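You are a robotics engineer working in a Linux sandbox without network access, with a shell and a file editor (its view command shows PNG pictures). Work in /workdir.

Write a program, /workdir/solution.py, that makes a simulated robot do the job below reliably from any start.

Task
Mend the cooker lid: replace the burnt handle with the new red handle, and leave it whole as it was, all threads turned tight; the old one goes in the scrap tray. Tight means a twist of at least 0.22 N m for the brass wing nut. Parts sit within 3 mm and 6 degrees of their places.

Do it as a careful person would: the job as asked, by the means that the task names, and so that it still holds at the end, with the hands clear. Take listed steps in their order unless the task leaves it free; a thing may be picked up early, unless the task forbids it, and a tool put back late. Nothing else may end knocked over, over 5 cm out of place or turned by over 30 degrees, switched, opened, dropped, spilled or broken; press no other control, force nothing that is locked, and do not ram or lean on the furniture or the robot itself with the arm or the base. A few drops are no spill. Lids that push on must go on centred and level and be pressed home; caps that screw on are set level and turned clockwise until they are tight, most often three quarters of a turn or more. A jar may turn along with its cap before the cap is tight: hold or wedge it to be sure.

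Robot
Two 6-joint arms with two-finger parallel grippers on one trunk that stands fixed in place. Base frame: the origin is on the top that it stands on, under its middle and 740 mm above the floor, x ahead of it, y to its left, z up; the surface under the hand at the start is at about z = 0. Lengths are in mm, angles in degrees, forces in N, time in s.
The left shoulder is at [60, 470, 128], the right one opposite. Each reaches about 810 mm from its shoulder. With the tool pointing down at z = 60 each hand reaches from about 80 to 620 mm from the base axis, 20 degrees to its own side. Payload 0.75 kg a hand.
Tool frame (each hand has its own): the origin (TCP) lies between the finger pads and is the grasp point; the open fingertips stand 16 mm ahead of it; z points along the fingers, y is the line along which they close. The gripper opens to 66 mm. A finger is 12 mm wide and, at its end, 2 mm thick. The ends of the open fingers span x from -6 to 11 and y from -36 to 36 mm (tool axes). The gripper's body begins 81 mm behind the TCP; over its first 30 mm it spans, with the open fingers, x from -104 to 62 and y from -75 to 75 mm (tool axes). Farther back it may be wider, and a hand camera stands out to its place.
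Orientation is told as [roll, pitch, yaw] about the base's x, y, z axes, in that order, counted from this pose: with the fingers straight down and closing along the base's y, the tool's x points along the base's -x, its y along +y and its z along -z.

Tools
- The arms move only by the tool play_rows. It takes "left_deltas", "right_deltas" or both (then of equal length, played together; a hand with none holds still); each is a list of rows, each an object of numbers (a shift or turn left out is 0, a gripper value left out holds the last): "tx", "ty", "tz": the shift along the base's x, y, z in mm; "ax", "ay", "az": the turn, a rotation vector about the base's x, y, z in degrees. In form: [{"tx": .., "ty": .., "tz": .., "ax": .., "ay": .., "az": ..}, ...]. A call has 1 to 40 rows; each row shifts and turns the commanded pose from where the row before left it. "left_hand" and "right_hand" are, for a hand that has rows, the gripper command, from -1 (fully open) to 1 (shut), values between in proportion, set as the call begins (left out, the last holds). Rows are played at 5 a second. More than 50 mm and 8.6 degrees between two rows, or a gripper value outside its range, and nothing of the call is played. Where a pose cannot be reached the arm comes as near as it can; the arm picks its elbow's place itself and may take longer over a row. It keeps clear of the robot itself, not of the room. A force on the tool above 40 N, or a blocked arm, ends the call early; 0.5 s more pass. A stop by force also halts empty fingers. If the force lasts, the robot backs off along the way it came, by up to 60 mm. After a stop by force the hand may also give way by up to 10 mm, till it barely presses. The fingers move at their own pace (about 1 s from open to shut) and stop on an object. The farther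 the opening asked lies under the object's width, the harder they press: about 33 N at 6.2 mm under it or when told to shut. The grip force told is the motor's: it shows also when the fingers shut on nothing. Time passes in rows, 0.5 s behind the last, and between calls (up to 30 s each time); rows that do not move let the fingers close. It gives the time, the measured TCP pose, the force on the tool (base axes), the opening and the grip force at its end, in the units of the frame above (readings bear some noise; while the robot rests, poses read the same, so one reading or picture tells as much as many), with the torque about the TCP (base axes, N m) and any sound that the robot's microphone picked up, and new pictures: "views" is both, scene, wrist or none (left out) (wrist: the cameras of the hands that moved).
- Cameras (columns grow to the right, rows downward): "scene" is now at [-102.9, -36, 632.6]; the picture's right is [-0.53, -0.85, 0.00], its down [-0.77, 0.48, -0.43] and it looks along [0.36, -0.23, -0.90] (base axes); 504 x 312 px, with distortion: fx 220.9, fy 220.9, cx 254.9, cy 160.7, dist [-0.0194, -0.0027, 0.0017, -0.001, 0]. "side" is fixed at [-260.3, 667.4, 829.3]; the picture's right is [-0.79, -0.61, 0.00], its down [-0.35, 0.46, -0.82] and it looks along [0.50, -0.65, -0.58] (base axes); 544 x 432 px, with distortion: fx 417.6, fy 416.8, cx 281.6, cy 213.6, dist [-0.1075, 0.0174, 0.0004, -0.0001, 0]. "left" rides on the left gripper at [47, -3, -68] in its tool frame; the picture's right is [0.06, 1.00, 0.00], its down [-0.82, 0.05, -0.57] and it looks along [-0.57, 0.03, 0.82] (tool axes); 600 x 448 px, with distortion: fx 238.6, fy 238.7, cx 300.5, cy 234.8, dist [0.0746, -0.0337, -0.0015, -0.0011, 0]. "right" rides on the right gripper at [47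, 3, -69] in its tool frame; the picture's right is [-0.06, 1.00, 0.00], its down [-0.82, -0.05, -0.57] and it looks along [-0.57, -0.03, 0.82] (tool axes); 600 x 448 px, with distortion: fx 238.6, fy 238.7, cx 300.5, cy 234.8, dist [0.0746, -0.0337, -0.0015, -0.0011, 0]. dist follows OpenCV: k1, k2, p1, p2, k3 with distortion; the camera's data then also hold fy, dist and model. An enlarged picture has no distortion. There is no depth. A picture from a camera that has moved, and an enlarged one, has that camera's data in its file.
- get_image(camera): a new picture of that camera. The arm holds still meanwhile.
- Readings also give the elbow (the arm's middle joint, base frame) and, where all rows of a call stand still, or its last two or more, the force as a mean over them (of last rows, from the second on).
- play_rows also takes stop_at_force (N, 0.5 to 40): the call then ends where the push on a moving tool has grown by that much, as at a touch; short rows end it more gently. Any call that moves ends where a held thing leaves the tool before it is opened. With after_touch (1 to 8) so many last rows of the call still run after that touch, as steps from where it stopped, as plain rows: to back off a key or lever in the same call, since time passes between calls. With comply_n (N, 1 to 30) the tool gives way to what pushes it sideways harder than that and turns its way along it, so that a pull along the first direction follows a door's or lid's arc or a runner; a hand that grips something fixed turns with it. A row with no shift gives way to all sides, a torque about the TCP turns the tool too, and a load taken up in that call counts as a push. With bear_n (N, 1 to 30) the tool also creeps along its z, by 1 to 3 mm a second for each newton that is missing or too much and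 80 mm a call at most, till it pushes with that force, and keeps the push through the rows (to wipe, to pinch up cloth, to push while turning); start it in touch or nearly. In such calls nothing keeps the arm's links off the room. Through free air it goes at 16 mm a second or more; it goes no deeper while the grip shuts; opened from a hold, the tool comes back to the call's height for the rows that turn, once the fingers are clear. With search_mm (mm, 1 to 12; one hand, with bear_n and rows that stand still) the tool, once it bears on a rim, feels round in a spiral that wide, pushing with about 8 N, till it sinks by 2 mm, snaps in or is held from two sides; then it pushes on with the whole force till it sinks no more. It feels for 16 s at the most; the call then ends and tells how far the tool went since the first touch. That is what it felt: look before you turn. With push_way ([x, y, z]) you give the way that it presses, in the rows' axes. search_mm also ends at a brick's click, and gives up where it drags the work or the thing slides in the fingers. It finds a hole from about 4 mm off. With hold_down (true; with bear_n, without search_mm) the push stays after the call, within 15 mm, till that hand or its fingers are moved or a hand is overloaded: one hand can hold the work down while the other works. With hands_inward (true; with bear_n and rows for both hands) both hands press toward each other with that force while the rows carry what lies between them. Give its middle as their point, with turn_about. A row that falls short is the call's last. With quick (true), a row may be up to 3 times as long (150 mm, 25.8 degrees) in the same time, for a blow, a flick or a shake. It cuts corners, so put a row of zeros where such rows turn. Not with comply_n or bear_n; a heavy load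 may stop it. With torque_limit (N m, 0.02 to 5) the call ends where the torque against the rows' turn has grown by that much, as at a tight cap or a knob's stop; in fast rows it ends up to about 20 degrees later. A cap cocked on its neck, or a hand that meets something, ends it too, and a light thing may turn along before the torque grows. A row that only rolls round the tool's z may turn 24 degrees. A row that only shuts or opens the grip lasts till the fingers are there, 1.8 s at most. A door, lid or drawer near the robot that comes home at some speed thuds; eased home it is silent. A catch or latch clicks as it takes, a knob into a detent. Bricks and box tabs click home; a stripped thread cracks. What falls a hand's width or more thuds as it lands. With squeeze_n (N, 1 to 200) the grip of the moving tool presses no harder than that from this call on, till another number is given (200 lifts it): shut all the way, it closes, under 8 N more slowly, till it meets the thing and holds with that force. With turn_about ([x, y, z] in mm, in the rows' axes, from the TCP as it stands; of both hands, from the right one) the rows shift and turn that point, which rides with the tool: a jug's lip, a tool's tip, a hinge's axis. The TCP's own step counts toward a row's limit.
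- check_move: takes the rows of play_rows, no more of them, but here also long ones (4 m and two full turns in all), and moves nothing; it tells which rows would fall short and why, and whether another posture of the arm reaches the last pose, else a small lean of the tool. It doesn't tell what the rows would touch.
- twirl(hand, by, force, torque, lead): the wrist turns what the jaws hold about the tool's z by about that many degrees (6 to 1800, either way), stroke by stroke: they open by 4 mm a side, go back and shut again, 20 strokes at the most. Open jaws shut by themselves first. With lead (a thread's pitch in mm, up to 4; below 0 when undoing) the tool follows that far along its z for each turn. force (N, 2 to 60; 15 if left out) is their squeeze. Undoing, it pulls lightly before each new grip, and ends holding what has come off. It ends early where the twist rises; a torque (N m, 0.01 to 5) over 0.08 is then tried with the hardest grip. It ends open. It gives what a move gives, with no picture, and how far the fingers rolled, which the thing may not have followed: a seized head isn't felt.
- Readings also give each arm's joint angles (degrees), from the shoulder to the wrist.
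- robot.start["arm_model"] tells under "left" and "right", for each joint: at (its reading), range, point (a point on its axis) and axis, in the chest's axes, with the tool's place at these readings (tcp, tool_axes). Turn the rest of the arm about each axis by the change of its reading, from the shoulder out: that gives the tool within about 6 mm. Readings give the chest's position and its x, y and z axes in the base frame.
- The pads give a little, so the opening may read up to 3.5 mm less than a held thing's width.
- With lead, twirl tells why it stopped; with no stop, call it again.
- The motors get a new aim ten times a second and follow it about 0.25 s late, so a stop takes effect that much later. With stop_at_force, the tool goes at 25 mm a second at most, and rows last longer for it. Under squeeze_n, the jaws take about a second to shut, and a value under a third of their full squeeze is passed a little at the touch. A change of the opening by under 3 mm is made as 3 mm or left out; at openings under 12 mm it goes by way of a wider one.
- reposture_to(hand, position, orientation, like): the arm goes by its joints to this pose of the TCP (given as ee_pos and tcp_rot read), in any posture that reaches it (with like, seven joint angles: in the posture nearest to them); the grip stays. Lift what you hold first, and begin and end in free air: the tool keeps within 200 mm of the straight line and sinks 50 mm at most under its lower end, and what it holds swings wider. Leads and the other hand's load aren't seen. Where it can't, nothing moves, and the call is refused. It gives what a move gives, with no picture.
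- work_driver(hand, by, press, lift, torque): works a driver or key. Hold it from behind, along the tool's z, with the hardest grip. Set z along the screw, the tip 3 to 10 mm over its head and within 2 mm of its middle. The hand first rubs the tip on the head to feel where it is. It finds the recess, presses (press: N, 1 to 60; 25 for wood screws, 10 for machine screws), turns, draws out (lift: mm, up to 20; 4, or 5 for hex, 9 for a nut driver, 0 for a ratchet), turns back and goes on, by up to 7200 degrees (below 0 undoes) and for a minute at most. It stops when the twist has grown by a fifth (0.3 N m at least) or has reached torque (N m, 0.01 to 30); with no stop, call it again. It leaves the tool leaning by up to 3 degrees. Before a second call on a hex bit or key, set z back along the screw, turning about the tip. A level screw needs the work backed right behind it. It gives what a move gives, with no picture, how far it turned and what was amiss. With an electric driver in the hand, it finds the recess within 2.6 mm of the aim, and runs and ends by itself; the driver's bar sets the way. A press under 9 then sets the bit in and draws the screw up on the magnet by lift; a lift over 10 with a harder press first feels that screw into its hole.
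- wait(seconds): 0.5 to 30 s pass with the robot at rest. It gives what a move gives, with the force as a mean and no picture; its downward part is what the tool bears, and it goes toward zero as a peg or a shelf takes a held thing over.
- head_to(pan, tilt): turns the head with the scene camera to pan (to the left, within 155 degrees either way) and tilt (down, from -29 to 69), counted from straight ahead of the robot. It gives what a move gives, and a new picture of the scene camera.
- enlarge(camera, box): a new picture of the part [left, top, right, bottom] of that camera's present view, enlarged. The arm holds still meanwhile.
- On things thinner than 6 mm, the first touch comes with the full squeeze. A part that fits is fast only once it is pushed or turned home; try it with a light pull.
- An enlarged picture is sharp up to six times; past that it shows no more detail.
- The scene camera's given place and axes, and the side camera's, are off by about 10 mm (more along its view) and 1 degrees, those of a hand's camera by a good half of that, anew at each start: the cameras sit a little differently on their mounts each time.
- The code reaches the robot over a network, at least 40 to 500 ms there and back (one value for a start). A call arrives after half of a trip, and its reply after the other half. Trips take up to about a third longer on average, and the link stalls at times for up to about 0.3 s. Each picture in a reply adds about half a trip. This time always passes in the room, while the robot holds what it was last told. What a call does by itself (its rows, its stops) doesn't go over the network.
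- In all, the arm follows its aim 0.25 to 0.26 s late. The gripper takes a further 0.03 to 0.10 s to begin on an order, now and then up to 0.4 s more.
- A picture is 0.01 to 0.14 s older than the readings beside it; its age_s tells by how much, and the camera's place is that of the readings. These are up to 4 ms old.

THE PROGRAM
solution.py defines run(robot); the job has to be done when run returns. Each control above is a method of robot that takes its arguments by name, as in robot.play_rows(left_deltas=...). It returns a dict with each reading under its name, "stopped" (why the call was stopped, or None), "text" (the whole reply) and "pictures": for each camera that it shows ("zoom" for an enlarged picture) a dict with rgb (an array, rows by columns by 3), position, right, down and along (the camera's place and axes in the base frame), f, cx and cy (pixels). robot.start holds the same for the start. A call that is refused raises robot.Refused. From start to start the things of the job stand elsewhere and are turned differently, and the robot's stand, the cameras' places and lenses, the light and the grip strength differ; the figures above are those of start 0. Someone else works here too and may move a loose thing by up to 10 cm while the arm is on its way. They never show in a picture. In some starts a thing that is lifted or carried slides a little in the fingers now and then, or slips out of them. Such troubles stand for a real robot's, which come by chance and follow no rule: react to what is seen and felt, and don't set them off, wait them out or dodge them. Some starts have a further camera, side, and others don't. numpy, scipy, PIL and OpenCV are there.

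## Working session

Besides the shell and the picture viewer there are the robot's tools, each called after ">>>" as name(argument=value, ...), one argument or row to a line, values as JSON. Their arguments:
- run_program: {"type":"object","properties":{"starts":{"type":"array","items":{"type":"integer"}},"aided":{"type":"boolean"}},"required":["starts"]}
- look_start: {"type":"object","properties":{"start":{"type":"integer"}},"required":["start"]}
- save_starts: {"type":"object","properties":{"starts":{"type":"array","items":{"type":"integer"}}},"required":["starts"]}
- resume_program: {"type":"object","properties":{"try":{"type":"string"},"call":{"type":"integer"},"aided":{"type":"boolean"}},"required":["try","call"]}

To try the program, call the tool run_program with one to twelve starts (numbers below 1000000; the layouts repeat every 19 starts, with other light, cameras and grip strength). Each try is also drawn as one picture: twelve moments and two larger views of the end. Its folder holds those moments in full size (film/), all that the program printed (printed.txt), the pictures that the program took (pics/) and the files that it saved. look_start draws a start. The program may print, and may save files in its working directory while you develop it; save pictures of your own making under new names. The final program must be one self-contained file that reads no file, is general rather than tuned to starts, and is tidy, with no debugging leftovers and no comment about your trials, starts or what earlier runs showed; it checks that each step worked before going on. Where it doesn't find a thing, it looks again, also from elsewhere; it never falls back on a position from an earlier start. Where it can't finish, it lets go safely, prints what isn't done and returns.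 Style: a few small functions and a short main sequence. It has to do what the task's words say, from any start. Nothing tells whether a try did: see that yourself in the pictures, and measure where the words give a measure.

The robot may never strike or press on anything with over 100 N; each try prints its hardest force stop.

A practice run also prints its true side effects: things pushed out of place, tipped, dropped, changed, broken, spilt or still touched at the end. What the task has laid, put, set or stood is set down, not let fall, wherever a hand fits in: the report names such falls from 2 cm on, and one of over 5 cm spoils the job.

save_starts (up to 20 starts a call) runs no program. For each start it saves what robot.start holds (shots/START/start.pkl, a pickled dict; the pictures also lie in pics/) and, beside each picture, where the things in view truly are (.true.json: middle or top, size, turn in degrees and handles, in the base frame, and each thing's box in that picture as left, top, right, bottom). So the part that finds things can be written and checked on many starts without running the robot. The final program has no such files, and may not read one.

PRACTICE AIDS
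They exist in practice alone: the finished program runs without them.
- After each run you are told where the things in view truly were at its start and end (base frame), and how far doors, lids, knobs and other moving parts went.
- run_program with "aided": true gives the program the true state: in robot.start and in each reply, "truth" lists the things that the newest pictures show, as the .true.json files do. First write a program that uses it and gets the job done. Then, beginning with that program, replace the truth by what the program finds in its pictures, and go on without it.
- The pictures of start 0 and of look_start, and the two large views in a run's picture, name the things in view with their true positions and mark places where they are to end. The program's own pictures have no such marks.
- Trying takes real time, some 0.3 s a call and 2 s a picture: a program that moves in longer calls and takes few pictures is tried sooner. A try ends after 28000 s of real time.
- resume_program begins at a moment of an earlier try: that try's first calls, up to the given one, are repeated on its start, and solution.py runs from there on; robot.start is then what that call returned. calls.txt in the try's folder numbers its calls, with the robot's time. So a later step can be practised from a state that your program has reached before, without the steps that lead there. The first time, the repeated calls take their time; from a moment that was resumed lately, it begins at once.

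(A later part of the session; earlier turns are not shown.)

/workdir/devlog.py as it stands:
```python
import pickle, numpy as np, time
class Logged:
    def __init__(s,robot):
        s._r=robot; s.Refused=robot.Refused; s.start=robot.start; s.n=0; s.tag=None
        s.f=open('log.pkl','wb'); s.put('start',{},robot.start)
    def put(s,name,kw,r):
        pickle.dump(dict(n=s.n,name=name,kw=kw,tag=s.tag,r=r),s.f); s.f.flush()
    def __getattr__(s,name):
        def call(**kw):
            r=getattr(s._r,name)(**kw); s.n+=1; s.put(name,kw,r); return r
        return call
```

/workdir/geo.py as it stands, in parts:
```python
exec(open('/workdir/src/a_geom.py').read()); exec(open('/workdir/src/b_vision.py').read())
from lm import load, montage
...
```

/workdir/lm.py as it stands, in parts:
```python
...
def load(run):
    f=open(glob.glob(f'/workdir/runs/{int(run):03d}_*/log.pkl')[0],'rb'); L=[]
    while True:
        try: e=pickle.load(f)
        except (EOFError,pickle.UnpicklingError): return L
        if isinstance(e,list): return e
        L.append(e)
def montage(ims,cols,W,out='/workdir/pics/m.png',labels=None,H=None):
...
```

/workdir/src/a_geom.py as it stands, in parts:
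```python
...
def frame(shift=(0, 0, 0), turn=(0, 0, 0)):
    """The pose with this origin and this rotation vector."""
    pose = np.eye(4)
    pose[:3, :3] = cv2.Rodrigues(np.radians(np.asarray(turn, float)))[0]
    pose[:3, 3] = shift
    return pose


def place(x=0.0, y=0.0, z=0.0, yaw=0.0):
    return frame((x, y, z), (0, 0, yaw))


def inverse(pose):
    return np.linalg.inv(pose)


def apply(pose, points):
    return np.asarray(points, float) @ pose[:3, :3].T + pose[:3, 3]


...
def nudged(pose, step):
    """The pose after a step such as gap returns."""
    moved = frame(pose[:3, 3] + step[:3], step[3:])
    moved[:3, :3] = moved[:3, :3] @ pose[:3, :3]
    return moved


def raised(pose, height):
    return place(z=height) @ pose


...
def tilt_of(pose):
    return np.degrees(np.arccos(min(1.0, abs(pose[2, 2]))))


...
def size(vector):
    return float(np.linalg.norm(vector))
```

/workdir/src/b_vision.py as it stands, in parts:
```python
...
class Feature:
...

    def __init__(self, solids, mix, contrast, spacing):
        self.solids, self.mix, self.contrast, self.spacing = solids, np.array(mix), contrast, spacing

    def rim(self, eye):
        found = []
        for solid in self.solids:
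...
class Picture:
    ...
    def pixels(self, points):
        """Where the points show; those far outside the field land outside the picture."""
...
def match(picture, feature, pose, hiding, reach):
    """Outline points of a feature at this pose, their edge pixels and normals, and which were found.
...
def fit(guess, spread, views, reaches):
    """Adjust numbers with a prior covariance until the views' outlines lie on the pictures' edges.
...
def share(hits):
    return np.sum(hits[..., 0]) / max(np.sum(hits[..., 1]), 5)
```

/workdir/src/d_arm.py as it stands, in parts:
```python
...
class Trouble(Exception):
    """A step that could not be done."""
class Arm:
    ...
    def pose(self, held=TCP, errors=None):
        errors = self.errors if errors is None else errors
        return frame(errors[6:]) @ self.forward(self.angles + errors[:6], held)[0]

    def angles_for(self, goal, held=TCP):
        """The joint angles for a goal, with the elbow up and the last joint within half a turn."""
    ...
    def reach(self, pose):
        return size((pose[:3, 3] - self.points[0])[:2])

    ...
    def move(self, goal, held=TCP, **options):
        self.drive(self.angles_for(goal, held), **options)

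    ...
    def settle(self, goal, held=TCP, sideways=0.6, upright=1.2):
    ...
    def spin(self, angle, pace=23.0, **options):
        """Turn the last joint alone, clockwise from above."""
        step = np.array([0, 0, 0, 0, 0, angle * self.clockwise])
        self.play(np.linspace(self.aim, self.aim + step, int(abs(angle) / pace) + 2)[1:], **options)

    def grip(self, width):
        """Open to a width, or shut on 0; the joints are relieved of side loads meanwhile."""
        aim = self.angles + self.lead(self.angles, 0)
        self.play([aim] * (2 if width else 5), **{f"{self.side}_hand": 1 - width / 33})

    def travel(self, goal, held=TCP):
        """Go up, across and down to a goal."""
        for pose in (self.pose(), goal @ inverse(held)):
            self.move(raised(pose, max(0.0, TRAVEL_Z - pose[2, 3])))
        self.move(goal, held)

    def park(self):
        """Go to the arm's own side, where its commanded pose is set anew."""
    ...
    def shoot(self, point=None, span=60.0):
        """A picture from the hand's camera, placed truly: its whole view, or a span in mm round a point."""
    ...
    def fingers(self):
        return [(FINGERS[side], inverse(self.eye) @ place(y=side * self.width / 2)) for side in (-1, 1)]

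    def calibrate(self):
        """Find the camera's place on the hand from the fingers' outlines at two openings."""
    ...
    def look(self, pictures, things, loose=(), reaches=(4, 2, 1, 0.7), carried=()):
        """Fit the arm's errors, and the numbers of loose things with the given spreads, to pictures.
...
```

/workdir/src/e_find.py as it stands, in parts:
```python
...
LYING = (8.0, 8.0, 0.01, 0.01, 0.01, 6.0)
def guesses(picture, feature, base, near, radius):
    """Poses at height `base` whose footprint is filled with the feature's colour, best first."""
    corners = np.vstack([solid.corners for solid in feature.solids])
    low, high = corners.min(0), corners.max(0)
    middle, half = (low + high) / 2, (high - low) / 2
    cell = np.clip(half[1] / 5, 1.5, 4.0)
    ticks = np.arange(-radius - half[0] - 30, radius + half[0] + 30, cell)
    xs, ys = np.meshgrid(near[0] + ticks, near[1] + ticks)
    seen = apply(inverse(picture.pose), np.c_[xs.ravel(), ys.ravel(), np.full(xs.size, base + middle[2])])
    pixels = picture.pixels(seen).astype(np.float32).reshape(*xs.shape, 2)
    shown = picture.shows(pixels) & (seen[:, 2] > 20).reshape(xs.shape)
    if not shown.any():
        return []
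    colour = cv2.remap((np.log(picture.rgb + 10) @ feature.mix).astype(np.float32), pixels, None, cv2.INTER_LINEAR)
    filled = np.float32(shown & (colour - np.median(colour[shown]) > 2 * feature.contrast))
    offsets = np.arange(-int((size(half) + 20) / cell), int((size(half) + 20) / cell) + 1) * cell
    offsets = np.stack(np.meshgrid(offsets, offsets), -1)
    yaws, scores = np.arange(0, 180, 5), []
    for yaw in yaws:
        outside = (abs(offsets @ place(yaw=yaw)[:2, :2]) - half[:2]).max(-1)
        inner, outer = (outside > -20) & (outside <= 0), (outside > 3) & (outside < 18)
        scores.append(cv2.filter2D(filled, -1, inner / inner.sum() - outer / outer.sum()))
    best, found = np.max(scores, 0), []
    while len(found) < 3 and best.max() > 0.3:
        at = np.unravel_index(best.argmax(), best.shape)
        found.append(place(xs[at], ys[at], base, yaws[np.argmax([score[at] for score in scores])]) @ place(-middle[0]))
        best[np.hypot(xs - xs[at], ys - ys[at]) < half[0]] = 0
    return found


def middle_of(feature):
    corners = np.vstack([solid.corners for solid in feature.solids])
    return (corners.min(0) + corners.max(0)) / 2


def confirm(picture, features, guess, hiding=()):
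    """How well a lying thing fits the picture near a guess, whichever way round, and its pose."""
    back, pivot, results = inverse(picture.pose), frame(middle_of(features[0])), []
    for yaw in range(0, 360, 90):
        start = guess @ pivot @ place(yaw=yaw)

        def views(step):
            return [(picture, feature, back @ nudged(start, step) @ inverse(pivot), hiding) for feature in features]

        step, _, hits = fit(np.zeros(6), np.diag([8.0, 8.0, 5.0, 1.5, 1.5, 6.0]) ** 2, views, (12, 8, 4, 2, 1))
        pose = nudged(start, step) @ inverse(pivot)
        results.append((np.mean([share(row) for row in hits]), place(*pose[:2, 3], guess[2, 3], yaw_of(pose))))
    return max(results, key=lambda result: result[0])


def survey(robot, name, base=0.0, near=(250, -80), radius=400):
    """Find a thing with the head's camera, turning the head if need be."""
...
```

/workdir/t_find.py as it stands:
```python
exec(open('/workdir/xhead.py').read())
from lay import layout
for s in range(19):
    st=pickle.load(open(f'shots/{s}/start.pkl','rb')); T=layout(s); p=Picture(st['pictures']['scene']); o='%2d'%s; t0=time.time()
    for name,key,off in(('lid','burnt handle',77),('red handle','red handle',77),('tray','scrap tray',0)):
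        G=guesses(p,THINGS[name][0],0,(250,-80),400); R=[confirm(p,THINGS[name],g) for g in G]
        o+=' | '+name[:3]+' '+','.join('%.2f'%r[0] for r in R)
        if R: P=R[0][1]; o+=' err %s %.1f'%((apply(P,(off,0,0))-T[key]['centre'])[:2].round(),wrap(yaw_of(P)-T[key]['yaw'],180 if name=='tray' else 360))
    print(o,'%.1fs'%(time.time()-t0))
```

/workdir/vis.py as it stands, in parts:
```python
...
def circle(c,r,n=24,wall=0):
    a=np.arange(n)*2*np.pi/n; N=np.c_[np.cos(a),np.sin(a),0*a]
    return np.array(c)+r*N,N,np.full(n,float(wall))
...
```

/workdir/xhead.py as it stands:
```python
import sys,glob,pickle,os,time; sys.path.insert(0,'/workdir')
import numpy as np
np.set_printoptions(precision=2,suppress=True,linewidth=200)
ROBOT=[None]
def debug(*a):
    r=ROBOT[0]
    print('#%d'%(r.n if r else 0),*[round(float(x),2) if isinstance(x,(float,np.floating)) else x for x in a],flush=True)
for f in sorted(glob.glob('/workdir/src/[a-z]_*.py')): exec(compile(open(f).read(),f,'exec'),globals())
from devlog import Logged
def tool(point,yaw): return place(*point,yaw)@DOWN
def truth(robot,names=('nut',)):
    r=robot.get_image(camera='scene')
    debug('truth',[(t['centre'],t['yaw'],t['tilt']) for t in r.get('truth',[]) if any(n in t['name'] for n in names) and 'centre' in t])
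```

View /workdir/pics/m.png

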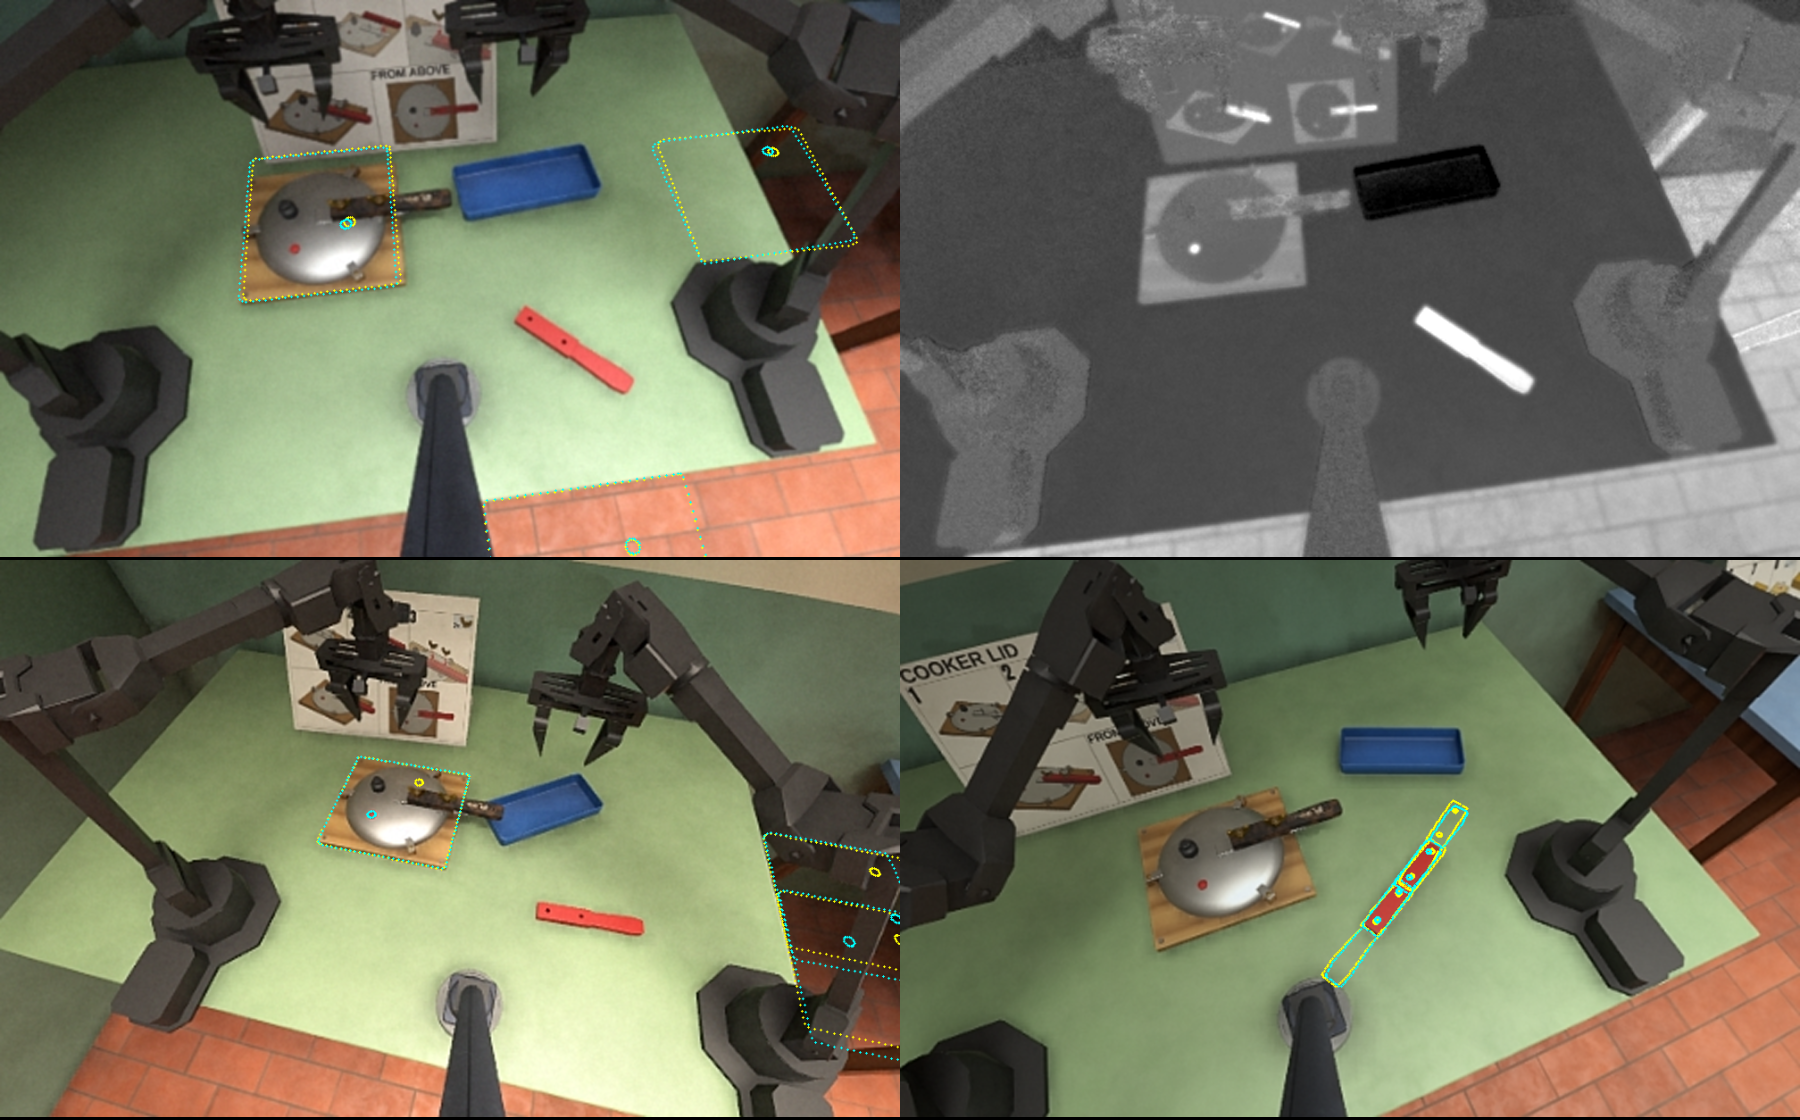

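```bash
cd /workdir && python3 - <<'E'
p='/workdir/src/e_find.py'; s=open(p).read()
s=s.replace('''    filled = np.float32(shown & (colour - np.median(colour[shown]) > 2 * feature.contrast))
''','''    filled = np.where(shown, np.clip(((colour - np.median(colour[shown])) / feature.contrast - 1) / 3, 0, 1), 0.4)
''')
s=s.replace('''    best, found = np.max(scores, 0), []
    while len(found) < 3 and best.max() > 0.3:''','''    best, found = np.max(scores, 0) * (np.hypot(xs - near[0], ys - near[1]) < radius), []
    while len(found) < 3 and best.max() > 0.25:''')
s=s.replace("< half[0]] = 0","< 1.5 * half[0]] = 0")
s=s.replace('''    corners = np.vstack([solid.corners for solid in feature.solids])
    low, high = corners.min(0), corners.max(0)
    middle, half = (low + high) / 2, (high - low) / 2
''','''    middle, half = feature.middle, feature.half
''')
a=s.index('def middle_of'); b=s.index('def confirm'); s=s[:a]+s[b:]
s=s.replace('middle_of(features[0])','features[0].middle')
open(p,'w').write(s)
p='/workdir/src/b_vision.py'; s=open(p).read()
s=s.replace('''contrast, spacing

    def rim(self, eye):''','''contrast, spacing
        corners = np.vstack([solid.corners for solid in solids])
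        self.middle, self.half = (corners.max(0) + corners.min(0)) / 2, np.ptp(corners, axis=0) / 2

    def rim(self, eye):''')
open(p,'w').write(s)
E
python3 t_find.py | cut -c1-150
cat > src/f_task.py <<'E'
# ---------------------------------------------------------------- seeing the work from the hand

ON_STUD = (0.01, 0.01, 1.5, 0.01, 0.01, 15.0)
NUT_GRIP = frame((0, 0.5, 20.5), (0, 0, 90)) @ DOWN
NUT_OPENING = 46.0


def sight(arm, lid, name=None, pose=None, spreads=LYING, carried=(), reaches=(4, 2, 1, 0.7)):
    """Refresh where the hand is from the lid; with a name, return that thing's pose, or None if it is not there."""
    features = THINGS[name] if name else []
    pictures = [arm.shoot()]
    if name:
        pictures.append(arm.shoot(apply(pose, features[0].middle), 2.8 * features[0].half[0]))
    before = arm.pose()  #D

    def things(step):
        return ([(feature, nudged(pose, step)) for feature in features]
                + [(feature, lid) for feature in [BOARD, BUTTON] + SCREWS])

    step, hits = arm.look(pictures, things, spreads if name else (), reaches, carried)
    debug("sight", name, "hand moved", gap(before, arm.pose()), "thing", step, hits.tolist())  #D
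    if not name:
        return share(hits) > 0.5
    return nudged(pose, step) if share(hits[:len(features)]) > 0.55 else None


def lock_on(arm, lid):
    """Bring a hand over the lid and teach it where the lid is."""
    for back, height in ((70, 190), (110, 230), (40, 160)):
        middle = apply(lid, (0, 0, height))
        toward = (arm.points[0] - middle) * (1, 1, 0)
        nearer = max(back, size(toward) - 470)
        arm.travel(frame(middle + toward / size(toward) * nearer, (0, 0, np.degrees(np.arctan2(*-toward[1::-1])))) @ DOWN)
        picture = arm.shoot()
        for guess in guesses(picture, BOARD, 0, apply(lid, BOARD.middle), 90)[:1]:
            arm.errors[6:8] += (apply(lid, BOARD.middle) - apply(guess, BOARD.middle))[:2]
        if sight(arm, lid, reaches=(20, 14, 10, 7, 4, 2, 1)):
            return
    raise Trouble(f"the {arm.side} hand's camera does not find the lid")


def in_hand(arm, name, held, spreads, reaches=(4, 3, 2, 1, 0.7)):
    """The pose in the hand of what it holds, or None if it is not there."""
    features = THINGS[name]
    picture = arm.shoot(apply(arm.pose(held), features[0].middle), 3.4 * features[0].half[0])

    def views(step):
        return [(picture, feature, inverse(arm.eye) @ nudged(held, step), arm.fingers()) for feature in features]

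    step, _, hits = fit(np.zeros(6), np.diag(spreads) ** 2, views, reaches)
    debug("in hand", name, arm.width, step, hits.tolist())  #D
    return nudged(held, step) if share(hits) > 0.55 and arm.width > 20 else None


# ---------------------------------------------------------------- the wing nuts


def facing(arm, pose, grip, last_joint):
    """A half-turn-symmetric thing's pose, the way round that puts the last joint nearest to an angle."""
    return min((pose, pose @ place(yaw=180)),
               key=lambda way: abs(arm.angles_for(way @ grip)[5] - last_joint))


def reach_nut(arm, lid, nut, sense):
    """Put the open fingers round the wings of a nut on its stud, wound back for a stroke in this sense."""
    nut = facing(arm, nut, NUT_GRIP, -80 * sense * arm.clockwise)
    arm.travel(raised(nut @ NUT_GRIP, 32))
    arm.grip(NUT_OPENING)
    nut = sight(arm, lid, "wing nut", nut, ON_STUD[:5] + (25.0,), reaches=(8, 6, 4, 2, 1, 0.7))
    if nut is None:
        raise Trouble("a wing nut is not on its stud")
    arm.settle(raised(nut @ NUT_GRIP, 32), sideways=1.5, upright=6)
    arm.move(raised(nut @ NUT_GRIP, 2), pace=10)
    return nut


def grip_nut(arm, lid, nut):
    """Look at the nut between the open fingers, centre on it and shut them."""
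    nut = sight(arm, lid, "wing nut", nut, ON_STUD)
    if nut is None:
        raise Trouble("a wing nut is not on its stud")
    arm.settle(nut @ NUT_GRIP, sideways=0.8, upright=1.8)
    arm.grip(0)
    debug("gripped nut at", nut[2, 3], "width", arm.width, gap(nut @ NUT_GRIP, arm.pose()))  #D
    return nut


def wind_back(arm, nut, turned):
    """Let go after a stroke and turn back by a half turn; returns where the nut should now be."""
    arm.grip(NUT_OPENING)
    arm.spin(-np.sign(turned) * 180)
    return nut @ place(z=-turned / 360, yaw=180 - turned)


def unscrew(arm, lid, stud):
    """Turn a nut off its stud and lift it; returns its pose in the hand."""
    nut = reach_nut(arm, lid, lid @ place(stud, 0, NUT_SEAT_Z), -1)
    height = NUT_SEAT_Z
    for _ in range(30):
        nut = grip_nut(arm, lid, nut)
        held = inverse(arm.pose()) @ nut
        turned = -90 - arm.angles[5] * arm.clockwise
        height = max(height, nut[2, 3])
        last = height - (turned - 75) / 360 > NUT_FREE_Z + 0.3
        turned -= 75 * last
        arm.spin(turned)
        height -= turned / 360
        debug("turned", turned, height, arm.pose(held)[:3, 3] - nut[:3, 3], arm.reply[arm.side + "_wrist_force"], arm.reply[arm.side + "_torque"])  #D
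        if last:
            arm.move(raised(arm.pose(), 25), pace=4)
            held = in_hand(arm, "wing nut", held, (2, 0.5, 2, 2, 8, 3))
            if held is not None:
                return held
            arm.grip(NUT_OPENING)
            nut = reach_nut(arm, lid, nut @ place(z=-turned / 360, yaw=-turned), -1)
        else:
            nut = wind_back(arm, nut, turned)
    raise Trouble("a wing nut does not come off")


def corner_for(arm, lid, taken):
    """The free corner of the board that this arm reaches best, as a nut's pose."""
    spots = [lid @ place(BOARD.middle[0] + x * 99, y * 78, BOARD_TOP, -54 * x * y) for x in (-1, 1) for y in (-1, 1)]
    return min((spot for spot in spots if all(size(gap(spot, nut)[:3]) > 60 for nut in taken)),
               key=lambda spot: abs(arm.reach(spot) - 350))


def stand_nut(arm, lid, held, spot):
    """Set the held nut down on its foot."""
    spot = facing(arm, spot, inverse(held), arm.angles[5])
    arm.travel(raised(spot, 25), held)
    sight(arm, lid, carried=[(NUT, held)])
    held = in_hand(arm, "wing nut", held, (2, 0.5, 2, 2, 8, 3))
    arm.move(raised(spot, 3), held, pace=10)
    arm.settle(raised(spot, -0.5), held, sideways=3, upright=0.8)
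    arm.grip(NUT_OPENING)
    nut = sight(arm, lid, "wing nut", arm.pose(held), (3, 3, 1, 5, 5, 5))
    debug("stood", nut[:3, 3], tilt_of(nut))  #D
    arm.move(raised(arm.pose(), 60), pace=15)
    return nut


# ---------------------------------------------------------------- the job


class Job:
    def __init__(self, robot):
        self.robot, self.arms = robot, {side: Arm(robot, side) for side in ("right", "left")}
        self.lid, self.active, self.ready, self.nuts = None, None, set(), []

    def arm_for(self, pose):
        """The arm nearer to a pose, ready for work, with the other out of its way."""
        return self.use(min(self.arms.values(), key=lambda arm: arm.reach(pose)))

    def use(self, arm):
        if self.active not in (None, arm):
            self.active.park()
        self.active = arm
        if arm.side not in self.ready:
            arm.calibrate()
            lock_on(arm, self.lid)
            self.ready.add(arm.side)
        return arm

    def look_around(self):
        for arm in self.arms.values():
            arm.park()
        self.lid = survey(self.robot, "lid")

    def take_off(self, stud):
        arm = self.arm_for(self.lid @ place(stud))
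        held = unscrew(arm, self.lid, stud)
        self.nuts.append(stand_nut(arm, self.lid, held, corner_for(arm, self.lid, self.nuts)))
E
cat > solution.py <<'E'
exec(open('/workdir/xhead.py').read())
def run(robot):
    robot=ROBOT[0]=Logged(robot); job=Job(robot)
    job.look_around()
    for side in('right','left'):
        a=job.use(job.arms[side]); debug('errors',a.errors)
        for stud in STUDS:
            if a.reach(job.lid@place(stud))<560:
                nut=reach_nut(a,job.lid,job.lid@place(stud,0,66),-1); nut=sight(a,job.lid,'wing nut',nut,(2,2,2,.01,.01,10)); debug('nut in lid',gap(place(stud,0,66),inverse(job.lid)@nut))
    debug('errors',a.errors); a.park()
E
```

```text
 0 | lid 0.99 err [ 1. 26.] 0.6 | red 0.91 err [-1. 21.] 1.1 | tra 1.00 err [ 6. 21.] 0.7 0.6s
 1 | lid 0.94 err [0. 2.] -0.1 | red 0.50 err [2. 6.] -0.1 | tra 0.87 err [-6. 10.] -0.9 0.6s
 2 | lid 0.93 err [-8.  5.] 0.4 | red 1.00 err [-9.  2.] 0.5 | tra 1.00 err [-5.  3.] 0.6 0.6s
 3 | lid 0.99 err [7. 8.] 0.4 | red 1.00 err [5. 7.] 0.4 | tra 1.00 err [9. 8.] 0.6 0.6s
 4 | lid 0.90 err [ 1. -7.] 0.3 | red 1.00 err [ 5. -1.] 0.1 | tra 0.81 err [-2. -2.] 1.3 0.6s
 5 | lid 0.96 err [ 7. -7.] 0.1 | red 1.00 err [ 4. -5.] 0.3 | tra 1.00 err [ 5. -5.] 0.6 0.6s
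 6 | lid 0.98 err [ 2. 10.] 0.8 | red 0.90 err [1. 7.] 0.3 | tra 1.00 err [7. 5.] 0.4 0.6s
 7 | lid 0.98 err [ 22. -15.] -1.0 | red 0.75 err [ 15. -15.] -1.7 | tra 1.00 err [ 22. -22.] -1.1 0.5s
 8 | lid 0.98 err [6. 4.] -0.4 | red 0.74 err [3. 0.] 0.2 | tra 1.00 err [13. -2.] -0.7 0.5s
 9 | lid 0.99,0.14 err [0. 0.] 1.0 | red 1.00 err [ 2. -7.] 1.2 | tra 1.00 err [10. -4.] 0.3 0.6s
10 | lid 0.99 err [-5. -7.] 0.4 | red 0.91 err [-4. -7.] 0.9 | tra 1.00 err [-1. -8.] 1.2 0.5s
11 | lid 0.98 err [ 1. 20.] 1.2 | red 1.00 err [ 3. 14.] 1.6 | tra 1.00 err [ 8. 19.] 1.8 0.5s
12 | lid 0.98 err [-8.  0.] 0.6 | red 0.61 err [-10.  -5.] 0.4 | tra 0.95 err [-2. -5.] 0.4 0.5s
13 | lid 0.87 err [-9.  2.] 0.2 | red 1.00 err [-12.   0.] 0.3 | tra 1.00 err [-9. -0.] 0.3 0.5s
14 | lid 0.84 err [5. 3.] 0.1 | red 1.00 err [0. 1.] -0.5 | tra 0.95 err [6. 0.] -0.1 0.5s
15 | lid 0.94 err [17.  5.] 0.1 | red 0.99 err [17.  5.] 0.1 | tra 0.91 err [20.  2.] 0.0 0.5s
16 | lid 0.99 err [ 3. -7.] -0.2 | red 1.00 err [ 2. -9.] -0.3 | tra 1.00 err [  6. -14.] -0.8 0.5s
17 | lid 0.99 err [  2. -16.] 0.2 | red 0.50 err [  4. -15.] 0.4 | tra 1.00 err [  7. -15.] 1.1 0.5s
18 | lid 0.97 err [ 7. 24.] 0.7 | red 0.97 err [ 7. 22.] 0.5 | tra 0.90 err [ 8. 25.] 0.9 0.5s
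```

>>> run_program(
  starts=[2,4,7,12,16,19],
  aided=true,
)

```text
start 2: the program ran to its end; ended at 85 s after 60 calls; force stops 0; side effects: none; picture: runs/016_start2/film.png
truly, at the start (base frame, mm): red handle middle [104.0, -109.0, 8.0], turned 108.0 degrees; brass wing nut middle [350.0, 75.0, 76.0], turned -90.0 degrees; brass wing nut middle [350.0, 15.0, 76.0], turned -90.0 degrees; burnt handle middle [350.0, -2.0, 58.0], turned -90.0 degrees; scrap top [342.0, -209.0, 4.0], turned 120.0 degrees; scrap tray middle [342.0, -209.0, 15.0], turned 120.0 degrees; leaflet middle [632.0, 60.0, 133.0], turned -96.0 degrees
truly, at the end (base frame, mm): red handle middle [104.0, -109.0, 8.0], turned 108.0 degrees; brass wing nut middle [350.0, 75.0, 76.0], turned -90.0 degrees; brass wing nut middle [350.0, 15.0, 76.0], turned -90.0 degrees; burnt handle middle [350.0, -2.0, 58.0], turned -90.0 degrees; scrap top [342.0, -209.0, 4.0], turned 120.0 degrees; scrap tray middle [342.0, -209.0, 15.0], turned 120.0 degrees
#4 survey lid 0.98 [335.86  75.77   0.  ] -89.72
#10 calibrated right [ 9.16 -0.53 -7.8  -0.28 -0.31  0.15] [[78, 117], [78, 117], [60, 104], [71, 89]]
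#15 sight None hand moved [-11.01  -5.11  -0.38  -0.72   0.94   1.1 ] thing [] [[55, 68], [18, 18], [0, 0], [5, 14], [14, 14], [0, 0]]
#15 errors [ 0.65 -0.28  0.62  0.52  0.72 -0.44 -2.48 -3.82  0.52]
#21 sight wing nut hand moved [ 0.13 -1.26 -0.31 -0.12 -0.07 -0.03] thing [-0.    0.    0.53  0.    0.   -0.03] [[142, 158], [29, 39], [13, 14], [0, 0], [11, 11], [0, 0], [14, 14]]
#22 settled 1 [-0.44 -0.69 -5.68 -1.03 -0.61 -0.59]
#25 sight wing nut hand moved [ 0.13  0.45  0.76  0.05 -0.05  0.03] thing [ 0.3   0.01 -0.32  0.    0.    0.05] [[140, 158], [27, 38], [4, 4], [0, 0], [0, 0], [0, 0], [14, 14]]
#25 nut in lid [-0.01  0.3   0.21 -0.    0.    0.02]
#33 calibrated left [ 5.62  1.1  -3.06 -0.44  0.17 -0.49] [[78, 117], [78, 117], [66, 74], [72, 99]]
#38 sight None hand moved [-11.72   0.67  -1.7    1.76  -2.    -1.72] thing [] [[69, 74], [18, 18], [0, 0], [12, 14], [6, 6], [11, 14]]
#38 errors [ 1.71 -0.29  0.5  -2.65  0.14  0.19 -7.69  0.24 -1.38]
#44 sight wing nut hand moved [ 3.87  0.56 -0.4  -0.18 -0.2   0.11] thing [-0.   -0.    0.7  -0.    0.    0.16] [[116, 158], [33, 40], [0, 0], [0, 0], [0, 0], [0, 0], [0, 0]]
#44 settled 0 [ 0.55 -0.67  0.25 -0.15  0.12  0.42]
#47 sight wing nut hand moved [ 0.35  0.12  0.2   0.   -0.01  0.01] thing [ 0.18 -0.24  0.57 -0.   -0.   -0.08] [[123, 158], [21, 32], [0, 0], [0, 0], [0, 0], [0, 0], [0, 0]]
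#47 nut in lid [   0.24    0.18    1.27    0.     -0.   -179.92]
#53 sight wing nut hand moved [ 0.4  -0.41 -1.4   0.11  0.11 -0.03] thing [-0.    0.   -0.35  0.    0.    0.2 ] [[113, 160], [25, 39], [18, 18], [3, 3], [0, 0], [14, 14], [0, 0]]
#55 settled 2 [ 0.04 -0.64  0.09 -0.69 -0.15 -0.02]
#58 sight wing nut hand moved [-0.28  0.39 -0.48  0.04  0.08 -0.09] thing [-0.21 -0.1   0.05  0.   -0.   -0.19] [[132, 158], [24, 36], [10, 10], [0, 0], [0, 0], [14, 14], [0, 0]]
#58 nut in lid [   0.1    -0.21   -0.3    -0.     -0.   -179.99]
#58 errors [  0.51   0.03   0.24  -2.63   0.04  -1.01 -12.79  -3.58  -2.04]

start 4: the program ran to its end; ended at 60 s after 49 calls; force stops 0; side effects: none; picture: runs/016_start4/film.png
truly, at the start (base frame, mm): red handle middle [46.0, -197.0, 8.0], turned -133.0 degrees; brass wing nut middle [300.0, 125.0, 76.0], turned -90.0 degrees; brass wing nut middle [300.0, 65.0, 76.0], turned -90.0 degrees; burnt handle middle [300.0, 48.0, 58.0], turned -90.0 degrees; scrap top [345.0, -180.0, 4.0], turned -85.0 degrees; scrap tray middle [345.0, -180.0, 15.0], turned -85.0 degrees; leaflet middle [546.0, 61.0, 133.0], turned -91.0 degrees
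truly, at the end (base frame, mm): red handle middle [46.0, -197.0, 8.0], turned -133.0 degrees; brass wing nut middle [300.0, 125.0, 76.0], turned -90.0 degrees; brass wing nut middle [300.0, 65.0, 76.0], turned -90.0 degrees; burnt handle middle [300.0, 48.0, 58.0], turned -90.0 degrees; scrap top [345.0, -180.0, 4.0], turned -85.0 degrees; scrap tray middle [345.0, -180.0, 15.0], turned -85.0 degrees
#4 survey lid 0.97 [308.38 119.88   0.  ] -89.97
#10 calibrated right [-6.36  6.72  1.    0.32  0.62 -0.12] [[64, 117], [78, 117], [45, 57], [70, 82]]
#15 sight None hand moved [ 5.39 -3.59 -0.29  1.85  1.13  4.8 ] thing [] [[79, 92], [18, 18], [8, 14], [1, 14], [14, 14], [11, 11]]
#15 errors [ 0.13 -0.35 -0.11  1.8  -0.74 -4.63 11.16 -8.77 -3.84]
#22 calibrated left [ 1.17 -1.38 -9.01 -0.14 -0.33 -0.68] [[79, 117], [79, 117], [70, 84], [71, 91]]
#27 sight None hand moved [10.32 -5.78 -0.16  0.72 -1.13 -0.4 ] thing [] [[65, 69], [18, 18], [0, 0], [13, 14], [14, 14], [14, 14]]
#27 errors [ 0.03  0.74 -0.62 -1.35 -0.18 -0.19  4.36 -5.07  1.21]
#33 sight wing nut hand moved [-0.39 -1.43  1.57  0.29  0.16 -0.1 ] thing [-0.    0.    0.32 -0.   -0.   -0.09] [[121, 156], [31, 39], [0, 0], [0, 0], [0, 0], [4, 4], [0, 0]]
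#33 settled 0 [ 0.17  1.43 -2.64  0.19 -0.12  0.41]
#36 sight wing nut hand moved [-0.4  -0.22  0.19 -0.02  0.03  0.03] thing [ 0.05 -0.03  0.67 -0.    0.    0.32] [[120, 158], [22, 30], [0, 0], [0, 0], [0, 0], [0, 0], [0, 0]]
#36 nut in lid [   0.03    0.05    0.99    0.      0.   -179.77]
#42 sight wing nut hand moved [ 0.25  0.26 -0.83  0.06  0.05  0.16] thing [-0.    0.   -0.01  0.    0.    0.04] [[130, 156], [25, 38], [6, 6], [0, 0], [0, 0], [14, 14], [0, 0]]
#44 settled 2 [-0.56  0.62  2.58  0.13  0.35  0.  ]
#47 sight wing nut hand moved [-0.14 -0.21  0.01 -0.02  0.01 -0.03] thing [ 0.12  0.02  0.18  0.   -0.   -0.18] [[131, 158], [21, 35], [0, 0], [0, 0], [0, 0], [13, 14], [0, 0]]
#47 nut in lid [ -0.02   0.12   0.17   0.     0.   179.86]
#47 errors [ 0.52 -0.12  0.06 -1.32  0.4   0.35  9.7  -8.87 -0.63]

start 7: the program ran to its end; ended at 77 s after 49 calls; force stops 0; side effects: none; picture: runs/016_start7/film.png
truly, at the start (base frame, mm): red handle middle [148.0, -13.0, 8.0], turned 55.0 degrees; brass wing nut middle [350.0, 175.0, 76.0], turned -90.0 degrees; brass wing nut middle [350.0, 115.0, 76.0], turned -90.0 degrees; burnt handle middle [350.0, 98.0, 58.0], turned -90.0 degrees; scrap top [479.0, -93.0, 4.0], turned -99.0 degrees; scrap tray middle [479.0, -93.0, 15.0], turned -99.0 degrees; leaflet middle [621.0, 276.0, 133.0], turned -100.0 degrees
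truly, at the end (base frame, mm): red handle middle [148.0, -13.0, 8.0], turned 55.0 degrees; brass wing nut middle [350.0, 175.0, 76.0], turned -90.0 degrees; brass wing nut middle [350.0, 115.0, 76.0], turned -90.0 degrees; burnt handle middle [350.0, 98.0, 58.0], turned -90.0 degrees; scrap top [479.0, -93.0, 4.0], turned -99.0 degrees; leaflet middle [621.0, 276.0, 133.0], turned -100.0 degrees
#4 survey lid 0.95 [366.25 158.92   0.  ] -91.17
#10 calibrated right [  6.42   1.9  -10.49   0.4   -0.16  -0.26] [[72, 117], [78, 117], [44, 99], [74, 102]]
#15 sight None hand moved [  8.28 -13.95   1.12   1.75   1.33   0.03] thing [] [[83, 102], [18, 18], [4, 14], [0, 14], [14, 14], [12, 14]]
#15 errors [ -1.46  -0.8    0.3    1.99  -0.44  -1.44   3.88 -11.47  -4.  ]
#22 calibrated left [-1.08 -5.95 -1.55 -0.34 -0.14 -0.02] [[78, 117], [78, 117], [69, 90], [60, 66]]
#27 sight None hand moved [ 13.94 -14.66   0.55  -2.51   2.38   1.11] thing [] [[66, 71], [18, 18], [0, 0], [12, 14], [14, 14], [14, 14]]
#27 errors [-1.    1.36 -1.21  3.48 -0.25 -0.33 12.62 -5.47  2.69]
#33 sight wing nut hand moved [ 1.92 -3.88  2.02  0.07 -0.07  0.07] thing [-0.    0.    0.18  0.   -0.    0.04] [[117, 156], [30, 39], [0, 0], [0, 0], [0, 0], [14, 14], [0, 0]]
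#35 settled 2 [-1.01 -0.09 -0.09 -0.94  0.22  0.05]
#38 sight wing nut hand moved [-0.39  0.4  -0.05  0.08  0.09 -0.05] thing [ 0.26 -0.22  0.9   0.   -0.    0.04] [[120, 156], [22, 30], [0, 0], [0, 0], [0, 0], [4, 7], [0, 0]]
#38 nut in lid [   0.21    0.26    1.08   -0.      0.   -179.92]
#44 sight wing nut hand moved [ 0.39 -0.21 -0.42  0.06  0.07  0.13] thing [-0.    0.   -0.71  0.    0.    0.1 ] [[125, 156], [25, 37], [11, 11], [0, 0], [0, 0], [14, 14], [0, 0]]
#44 settled 0 [ 0.32  0.65 -2.55  0.06 -0.26  0.1 ]
#47 sight wing nut hand moved [-0.74 -0.05 -0.5   0.08  0.19 -0.08] thing [-0.14 -0.38  0.27 -0.   -0.   -0.16] [[121, 156], [21, 35], [0, 0], [0, 0], [0, 0], [12, 14], [0, 0]]
#47 nut in lid [  0.38  -0.14  -0.45   0.    -0.   179.94]
#47 errors [ -0.74   0.21  -1.3    3.51   1.39  -0.02  18.58 -11.61  -5.14]

start 12: the program ran to its end; ended at 69 s after 48 calls; force stops 0; side effects: none; picture: runs/016_start12/film.png
truly, at the start (base frame, mm): red handle middle [105.0, -186.0, 8.0], turned 125.0 degrees; brass wing nut middle [350.0, -25.0, 76.0], turned -90.0 degrees; brass wing nut middle [350.0, -85.0, 76.0], turned -90.0 degrees; burnt handle middle [350.0, -102.0, 58.0], turned -90.0 degrees; scrap top [451.0, -318.0, 4.0], turned -85.0 degrees; scrap tray middle [451.0, -318.0, 15.0], turned -85.0 degrees
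truly, at the end (base frame, mm): red handle middle [105.0, -186.0, 8.0], turned 125.0 degrees; brass wing nut middle [350.0, -25.0, 76.0], turned -90.0 degrees; brass wing nut middle [350.0, -85.0, 76.0], turned -90.0 degrees; burnt handle middle [350.0, -102.0, 58.0], turned -90.0 degrees; scrap top [451.0, -318.0, 4.0], turned -85.0 degrees; scrap tray middle [451.0, -318.0, 15.0], turned -85.0 degrees
#4 survey lid 0.97 [335.69 -26.71   0.  ] -89.64
#10 calibrated right [-0.07  2.79 -5.88  0.03 -0.33  0.19] [[78, 117], [76, 117], [66, 78], [68, 87]]
#15 sight None hand moved [-11.93  -5.99   0.61  -0.06   1.51  -2.16] thing [] [[69, 77], [18, 18], [0, 0], [5, 14], [14, 14], [0, 0]]
#15 errors [-0.3  -0.52  0.7   1.25  0.64  1.85 -7.43 -2.57  0.16]
#21 sight wing nut hand moved [-1.49  0.83 -0.53  0.03 -0.25  0.06] thing [-0.    0.    1.02  0.    0.    0.19] [[142, 156], [28, 36], [18, 18], [0, 0], [0, 0], [0, 0], [10, 10]]
#22 settled 1 [-0.09  0.78  3.65  0.41  0.58 -0.09]
#25 sight wing nut hand moved [ 0.1   0.32  0.32  0.   -0.05 -0.01] thing [ 0.    0.   -0.08 -0.    0.   -0.06] [[141, 158], [23, 28], [18, 18], [0, 0], [0, 0], [0, 0], [6, 6]]
#25 nut in lid [-0.    0.    0.94 -0.    0.    0.13]
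#31 sight wing nut hand moved [ 0.   -0.15 -0.68  0.1  -0.05 -0.01] thing [-0.    0.    0.57 -0.    0.   -0.03] [[133, 156], [25, 35], [14, 14], [0, 0], [0, 0], [0, 0], [14, 14]]
#31 settled 0 [-0.43 -0.78  4.53  0.31 -0.15  0.16]
#34 sight wing nut hand moved [ 0.05  0.51  0.04  0.03 -0.08 -0.02] thing [ 0.05  0.15 -0.19  0.    0.   -0.15] [[141, 158], [22, 34], [0, 0], [0, 0], [0, 0], [0, 0], [11, 14]]
#34 nut in lid [-0.15  0.06  0.38 -0.    0.   -0.18]
#42 calibrated left [-2.28  5.38 13.23  0.03 -0.91 -0.21] [[76, 104], [77, 117], [40, 40], [59, 73]]
#47 sight None hand moved [-7.84  4.65 -1.01  3.86 -1.35  3.15] thing [] [[71, 77], [18, 18], [0, 0], [14, 14], [0, 0], [12, 14]]
#47 errors [ 0.42  0.28  0.73 -2.96  1.82  3.47 -9.79 -6.1   4.59]
#47 errors [ 0.42  0.28  0.73 -2.96  1.82  3.47 -9.79 -6.1   4.59]

start 16: the program crashed; ended at 25 s after 25 calls; force stops 0; side effects: none; picture: runs/016_start16/film.png
truly, at the start (base frame, mm): red handle middle [143.0, -164.0, 8.0], turned 110.0 degrees; brass wing nut middle [350.0, 25.0, 76.0], turned -90.0 degrees; brass wing nut middle [350.0, -35.0, 76.0], turned -90.0 degrees; burnt handle middle [350.0, -52.0, 58.0], turned -90.0 degrees; scrap top [293.0, -283.0, 4.0], turned -84.0 degrees; scrap tray middle [293.0, -283.0, 15.0], turned -84.0 degrees; leaflet middle [624.0, 30.0, 133.0], turned -96.0 degrees
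truly, at the end (base frame, mm): red handle middle [143.0, -164.0, 8.0], turned 110.0 degrees; brass wing nut middle [350.0, 25.0, 76.0], turned -90.0 degrees; brass wing nut middle [350.0, -35.0, 76.0], turned -90.0 degrees; burnt handle middle [350.0, -52.0, 58.0], turned -90.0 degrees; scrap top [293.0, -283.0, 4.0], turned -84.0 degrees; scrap tray middle [293.0, -283.0, 15.0], turned -84.0 degrees; leaflet middle [624.0, 30.0, 133.0], turned -96.0 degrees
#4 survey lid 0.97 [348.98  16.12   0.  ] -90.44
#10 calibrated right [ -0.35   3.94 -20.28  -0.06  -0.54  -0.47] [[79, 117], [78, 117], [59, 95], [78, 117]]
#15 sight None hand moved [ 2.79 -7.86  6.96 -1.25 -1.13  1.6 ] thing [] [[23, 72], [0, 16], [0, 0], [0, 14], [4, 14], [0, 0]]
#20 sight None hand moved [-0.61 -0.33 -0.19 -0.28 -0.31 -0.29] thing [] [[21, 73], [0, 18], [0, 0], [0, 14], [4, 14], [0, 0]]
#25 sight None hand moved [-4.72  1.48 -2.23 -0.52 -0.68  0.15] thing [] [[18, 66], [0, 18], [0, 0], [0, 14], [1, 14], [0, 0]]
Traceback (most recent call last):
  File "solution.py", line 6, in run
    a=job.use(job.arms[side]); debug('errors',a.errors)
  File "/workdir/src/f_task.py", line 161, in use
    lock_on(arm, self.lid)
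    ~~~~~~~^^^^^^^^^^^^^^^
  File "/workdir/src/f_task.py", line 39, in lock_on
    raise Trouble(f"the {arm.side} hand's camera does not find the lid")
<run_path>.Trouble: the right hand's camera does not find the lid

start 19: the program ran to its end; ended at 56 s after 49 calls; force stops 0; side effects: none; picture: runs/016_start19/film.png
truly, at the start (base frame, mm): red handle middle [64.0, -147.0, 8.0], turned -57.0 degrees; brass wing nut middle [250.0, -75.0, 76.0], turned -90.0 degrees; brass wing nut middle [250.0, -135.0, 76.0], turned -90.0 degrees; burnt handle middle [250.0, -152.0, 58.0], turned -90.0 degrees; scrap top [331.0, -407.0, 4.0], turned -81.0 degrees; scrap tray middle [331.0, -407.0, 15.0], turned -81.0 degrees
truly, at the end (base frame, mm): red handle middle [64.0, -147.0, 8.0], turned -57.0 degrees; brass wing nut middle [250.0, -75.0, 76.0], turned -90.0 degrees; brass wing nut middle [250.0, -135.0, 76.0], turned -90.0 degrees; burnt handle middle [250.0, -152.0, 58.0], turned -90.0 degrees; scrap top [331.0, -407.0, 4.0], turned -81.0 degrees; scrap tray middle [331.0, -407.0, 15.0], turned -81.0 degrees
#4 survey lid 0.98 [241.85 -77.19   0.  ] -90.48
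#10 calibrated right [ 6.49  6.68 -5.77  0.57 -0.21  0.36] [[78, 117], [76, 117], [65, 76], [75, 109]]
#15 sight None hand moved [-9.48 -7.8   3.22  0.62  3.43 -1.62] thing [] [[75, 80], [18, 18], [0, 0], [8, 14], [14, 14], [14, 14]]
#15 errors [-0.81 -0.59  0.58  3.4   0.9   0.41 -0.88 -5.17  2.17]
#21 sight wing nut hand moved [ 0.89  0.26  0.66 -0.09  0.19  0.07] thing [-0.    0.    0.82  0.    0.    0.21] [[139, 156], [30, 39], [18, 18], [0, 0], [0, 0], [0, 0], [14, 14]]
#22 settled 1 [-0.76 -0.49  0.68 -0.31 -0.52  0.02]
#25 sight wing nut hand moved [-0.4   0.51  0.06 -0.03 -0.01  0.08] thing [-0.06  0.05  0.02  0.    0.   -0.27] [[137, 156], [23, 31], [18, 18], [0, 0], [0, 0], [0, 0], [5, 7]]
#25 nut in lid [-0.05 -0.06  0.84 -0.    0.   -0.07]
#31 sight wing nut hand moved [-0.05 -0.38 -0.28  0.06  0.02 -0.06] thing [-0.    0.    0.36  0.    0.    0.02] [[138, 156], [31, 39], [18, 18], [0, 0], [8, 8], [0, 0], [14, 14]]
#32 settled 1 [ 0.41 -0.45 -1.11 -0.72 -0.12  0.06]
#35 sight wing nut hand moved [-0.24  0.65 -0.11  0.02  0.    0.05] thing [ 0.18  0.1  -0.03  0.   -0.   -0.06] [[138, 156], [25, 36], [0, 0], [0, 0], [0, 0], [0, 0], [11, 14]]
#35 nut in lid [-0.1   0.17  0.33 -0.    0.   -0.04]
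#43 calibrated left [-0.39 -2.25 -2.37 -0.12 -0.61 -0.34] [[78, 117], [49, 117], [68, 79], [51, 76]]
#48 sight None hand moved [-2.38  4.38  0.03  1.56 -0.03 -0.79] thing [] [[72, 77], [18, 18], [9, 9], [14, 14], [0, 0], [12, 14]]
#48 errors [ 0.37  0.06  0.43 -0.52  0.98 -0.44  0.23  0.21  2.74]
#48 errors [ 0.37  0.06  0.43 -0.52  0.98 -0.44  0.23  0.21  2.74]
```

```bash
cd /workdir && cat >> xhead.py <<'E'
def loadlog(run,start=None):
    f=open(glob.glob(f'/workdir/runs/{int(run):03d}_start{"*" if start is None else start}/log.pkl')[0],'rb'); L=[]
    while True:
        try: L.append(pickle.load(f))
        except (EOFError,pickle.UnpicklingError): return L
class Replay:
    Refused=RuntimeError
    def __init__(s,L,n=0): s.L=L; s.start=L[0]['r']; s.n=n
    def __getattr__(s,name):
        def call(**kw):
            s.n+=1; e=s.L[s.n]; assert e['name']==name,(s.n,name,e['name']); return e['r']
        return call
def overlay(views,reach=1.5,gamma=0.7):
    ims={}
    for v in views:
        p=v[0]; im=ims.setdefault(id(p),np.ascontiguousarray((255*(p.rgb/255)**gamma).astype(np.uint8)))
        pts,px,nm,good=match(*v,reach); at=p.pixels(apply(v[2],pts)) if len(pts) else []
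        for x,y,g in zip(at,px,good): cv2.circle(im,(int(round(x[0])),int(round(x[1]))),1,(0,255,0) if g and size(x-y)<1.5 else (255,0,255),-1)
    return list(ims.values())
FITS=[]
def spy():
    global fit
    plain=fit
    def fit(guess,spread,views,reaches):
        out=plain(guess,spread,views,reaches); FITS.append((overlay(views(np.array(guess,float))),overlay(views(out[0])))); return out
from lm import montage
E
python3 - <<'E'
p='/workdir/xhead.py'; s=open(p).read()
s=s.replace("for x in a],flush=True)","for x in a],flush=True,file=OUT[0])").replace("ROBOT=[None]","ROBOT=[None]; OUT=[open('dbg.txt','w') if '/runs/' in os.getcwd() else sys.stdout]")
open(p,'w').write(s)
E
cat > t3.py <<'E'
exec(open('/workdir/xhead.py').read())
r=ROBOT[0]=Replay(loadlog(16,16)); job=Job(r); job.look_around(); spy()
try: job.use(job.arms['right'])
except Trouble: pass
montage(FITS[0][0]+FITS[0][1]+FITS[1][0]+FITS[1][1],2,640)
E
python3 t3.py
```

```text
#4 survey lid 0.97 [348.98  16.12   0.  ] -90.44
#10 calibrated right [ -0.35   3.94 -20.28  -0.06  -0.54  -0.47] [[79, 117], [78, 117], [59, 95], [78, 117]]
#15 sight None hand moved [ 2.79 -7.86  6.96 -1.25 -1.13  1.6 ] thing [] [[23, 72], [0, 16], [0, 0], [0, 14], [4, 14], [0, 0]]
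#20 sight None hand moved [-0.61 -0.33 -0.19 -0.28 -0.31 -0.29] thing [] [[21, 73], [0, 18], [0, 0], [0, 14], [4, 14], [0, 0]]
#25 sight None hand moved [-4.72  1.48 -2.23 -0.52 -0.68  0.15] thing [] [[18, 66], [0, 18], [0, 0], [0, 14], [1, 14], [0, 0]]
```

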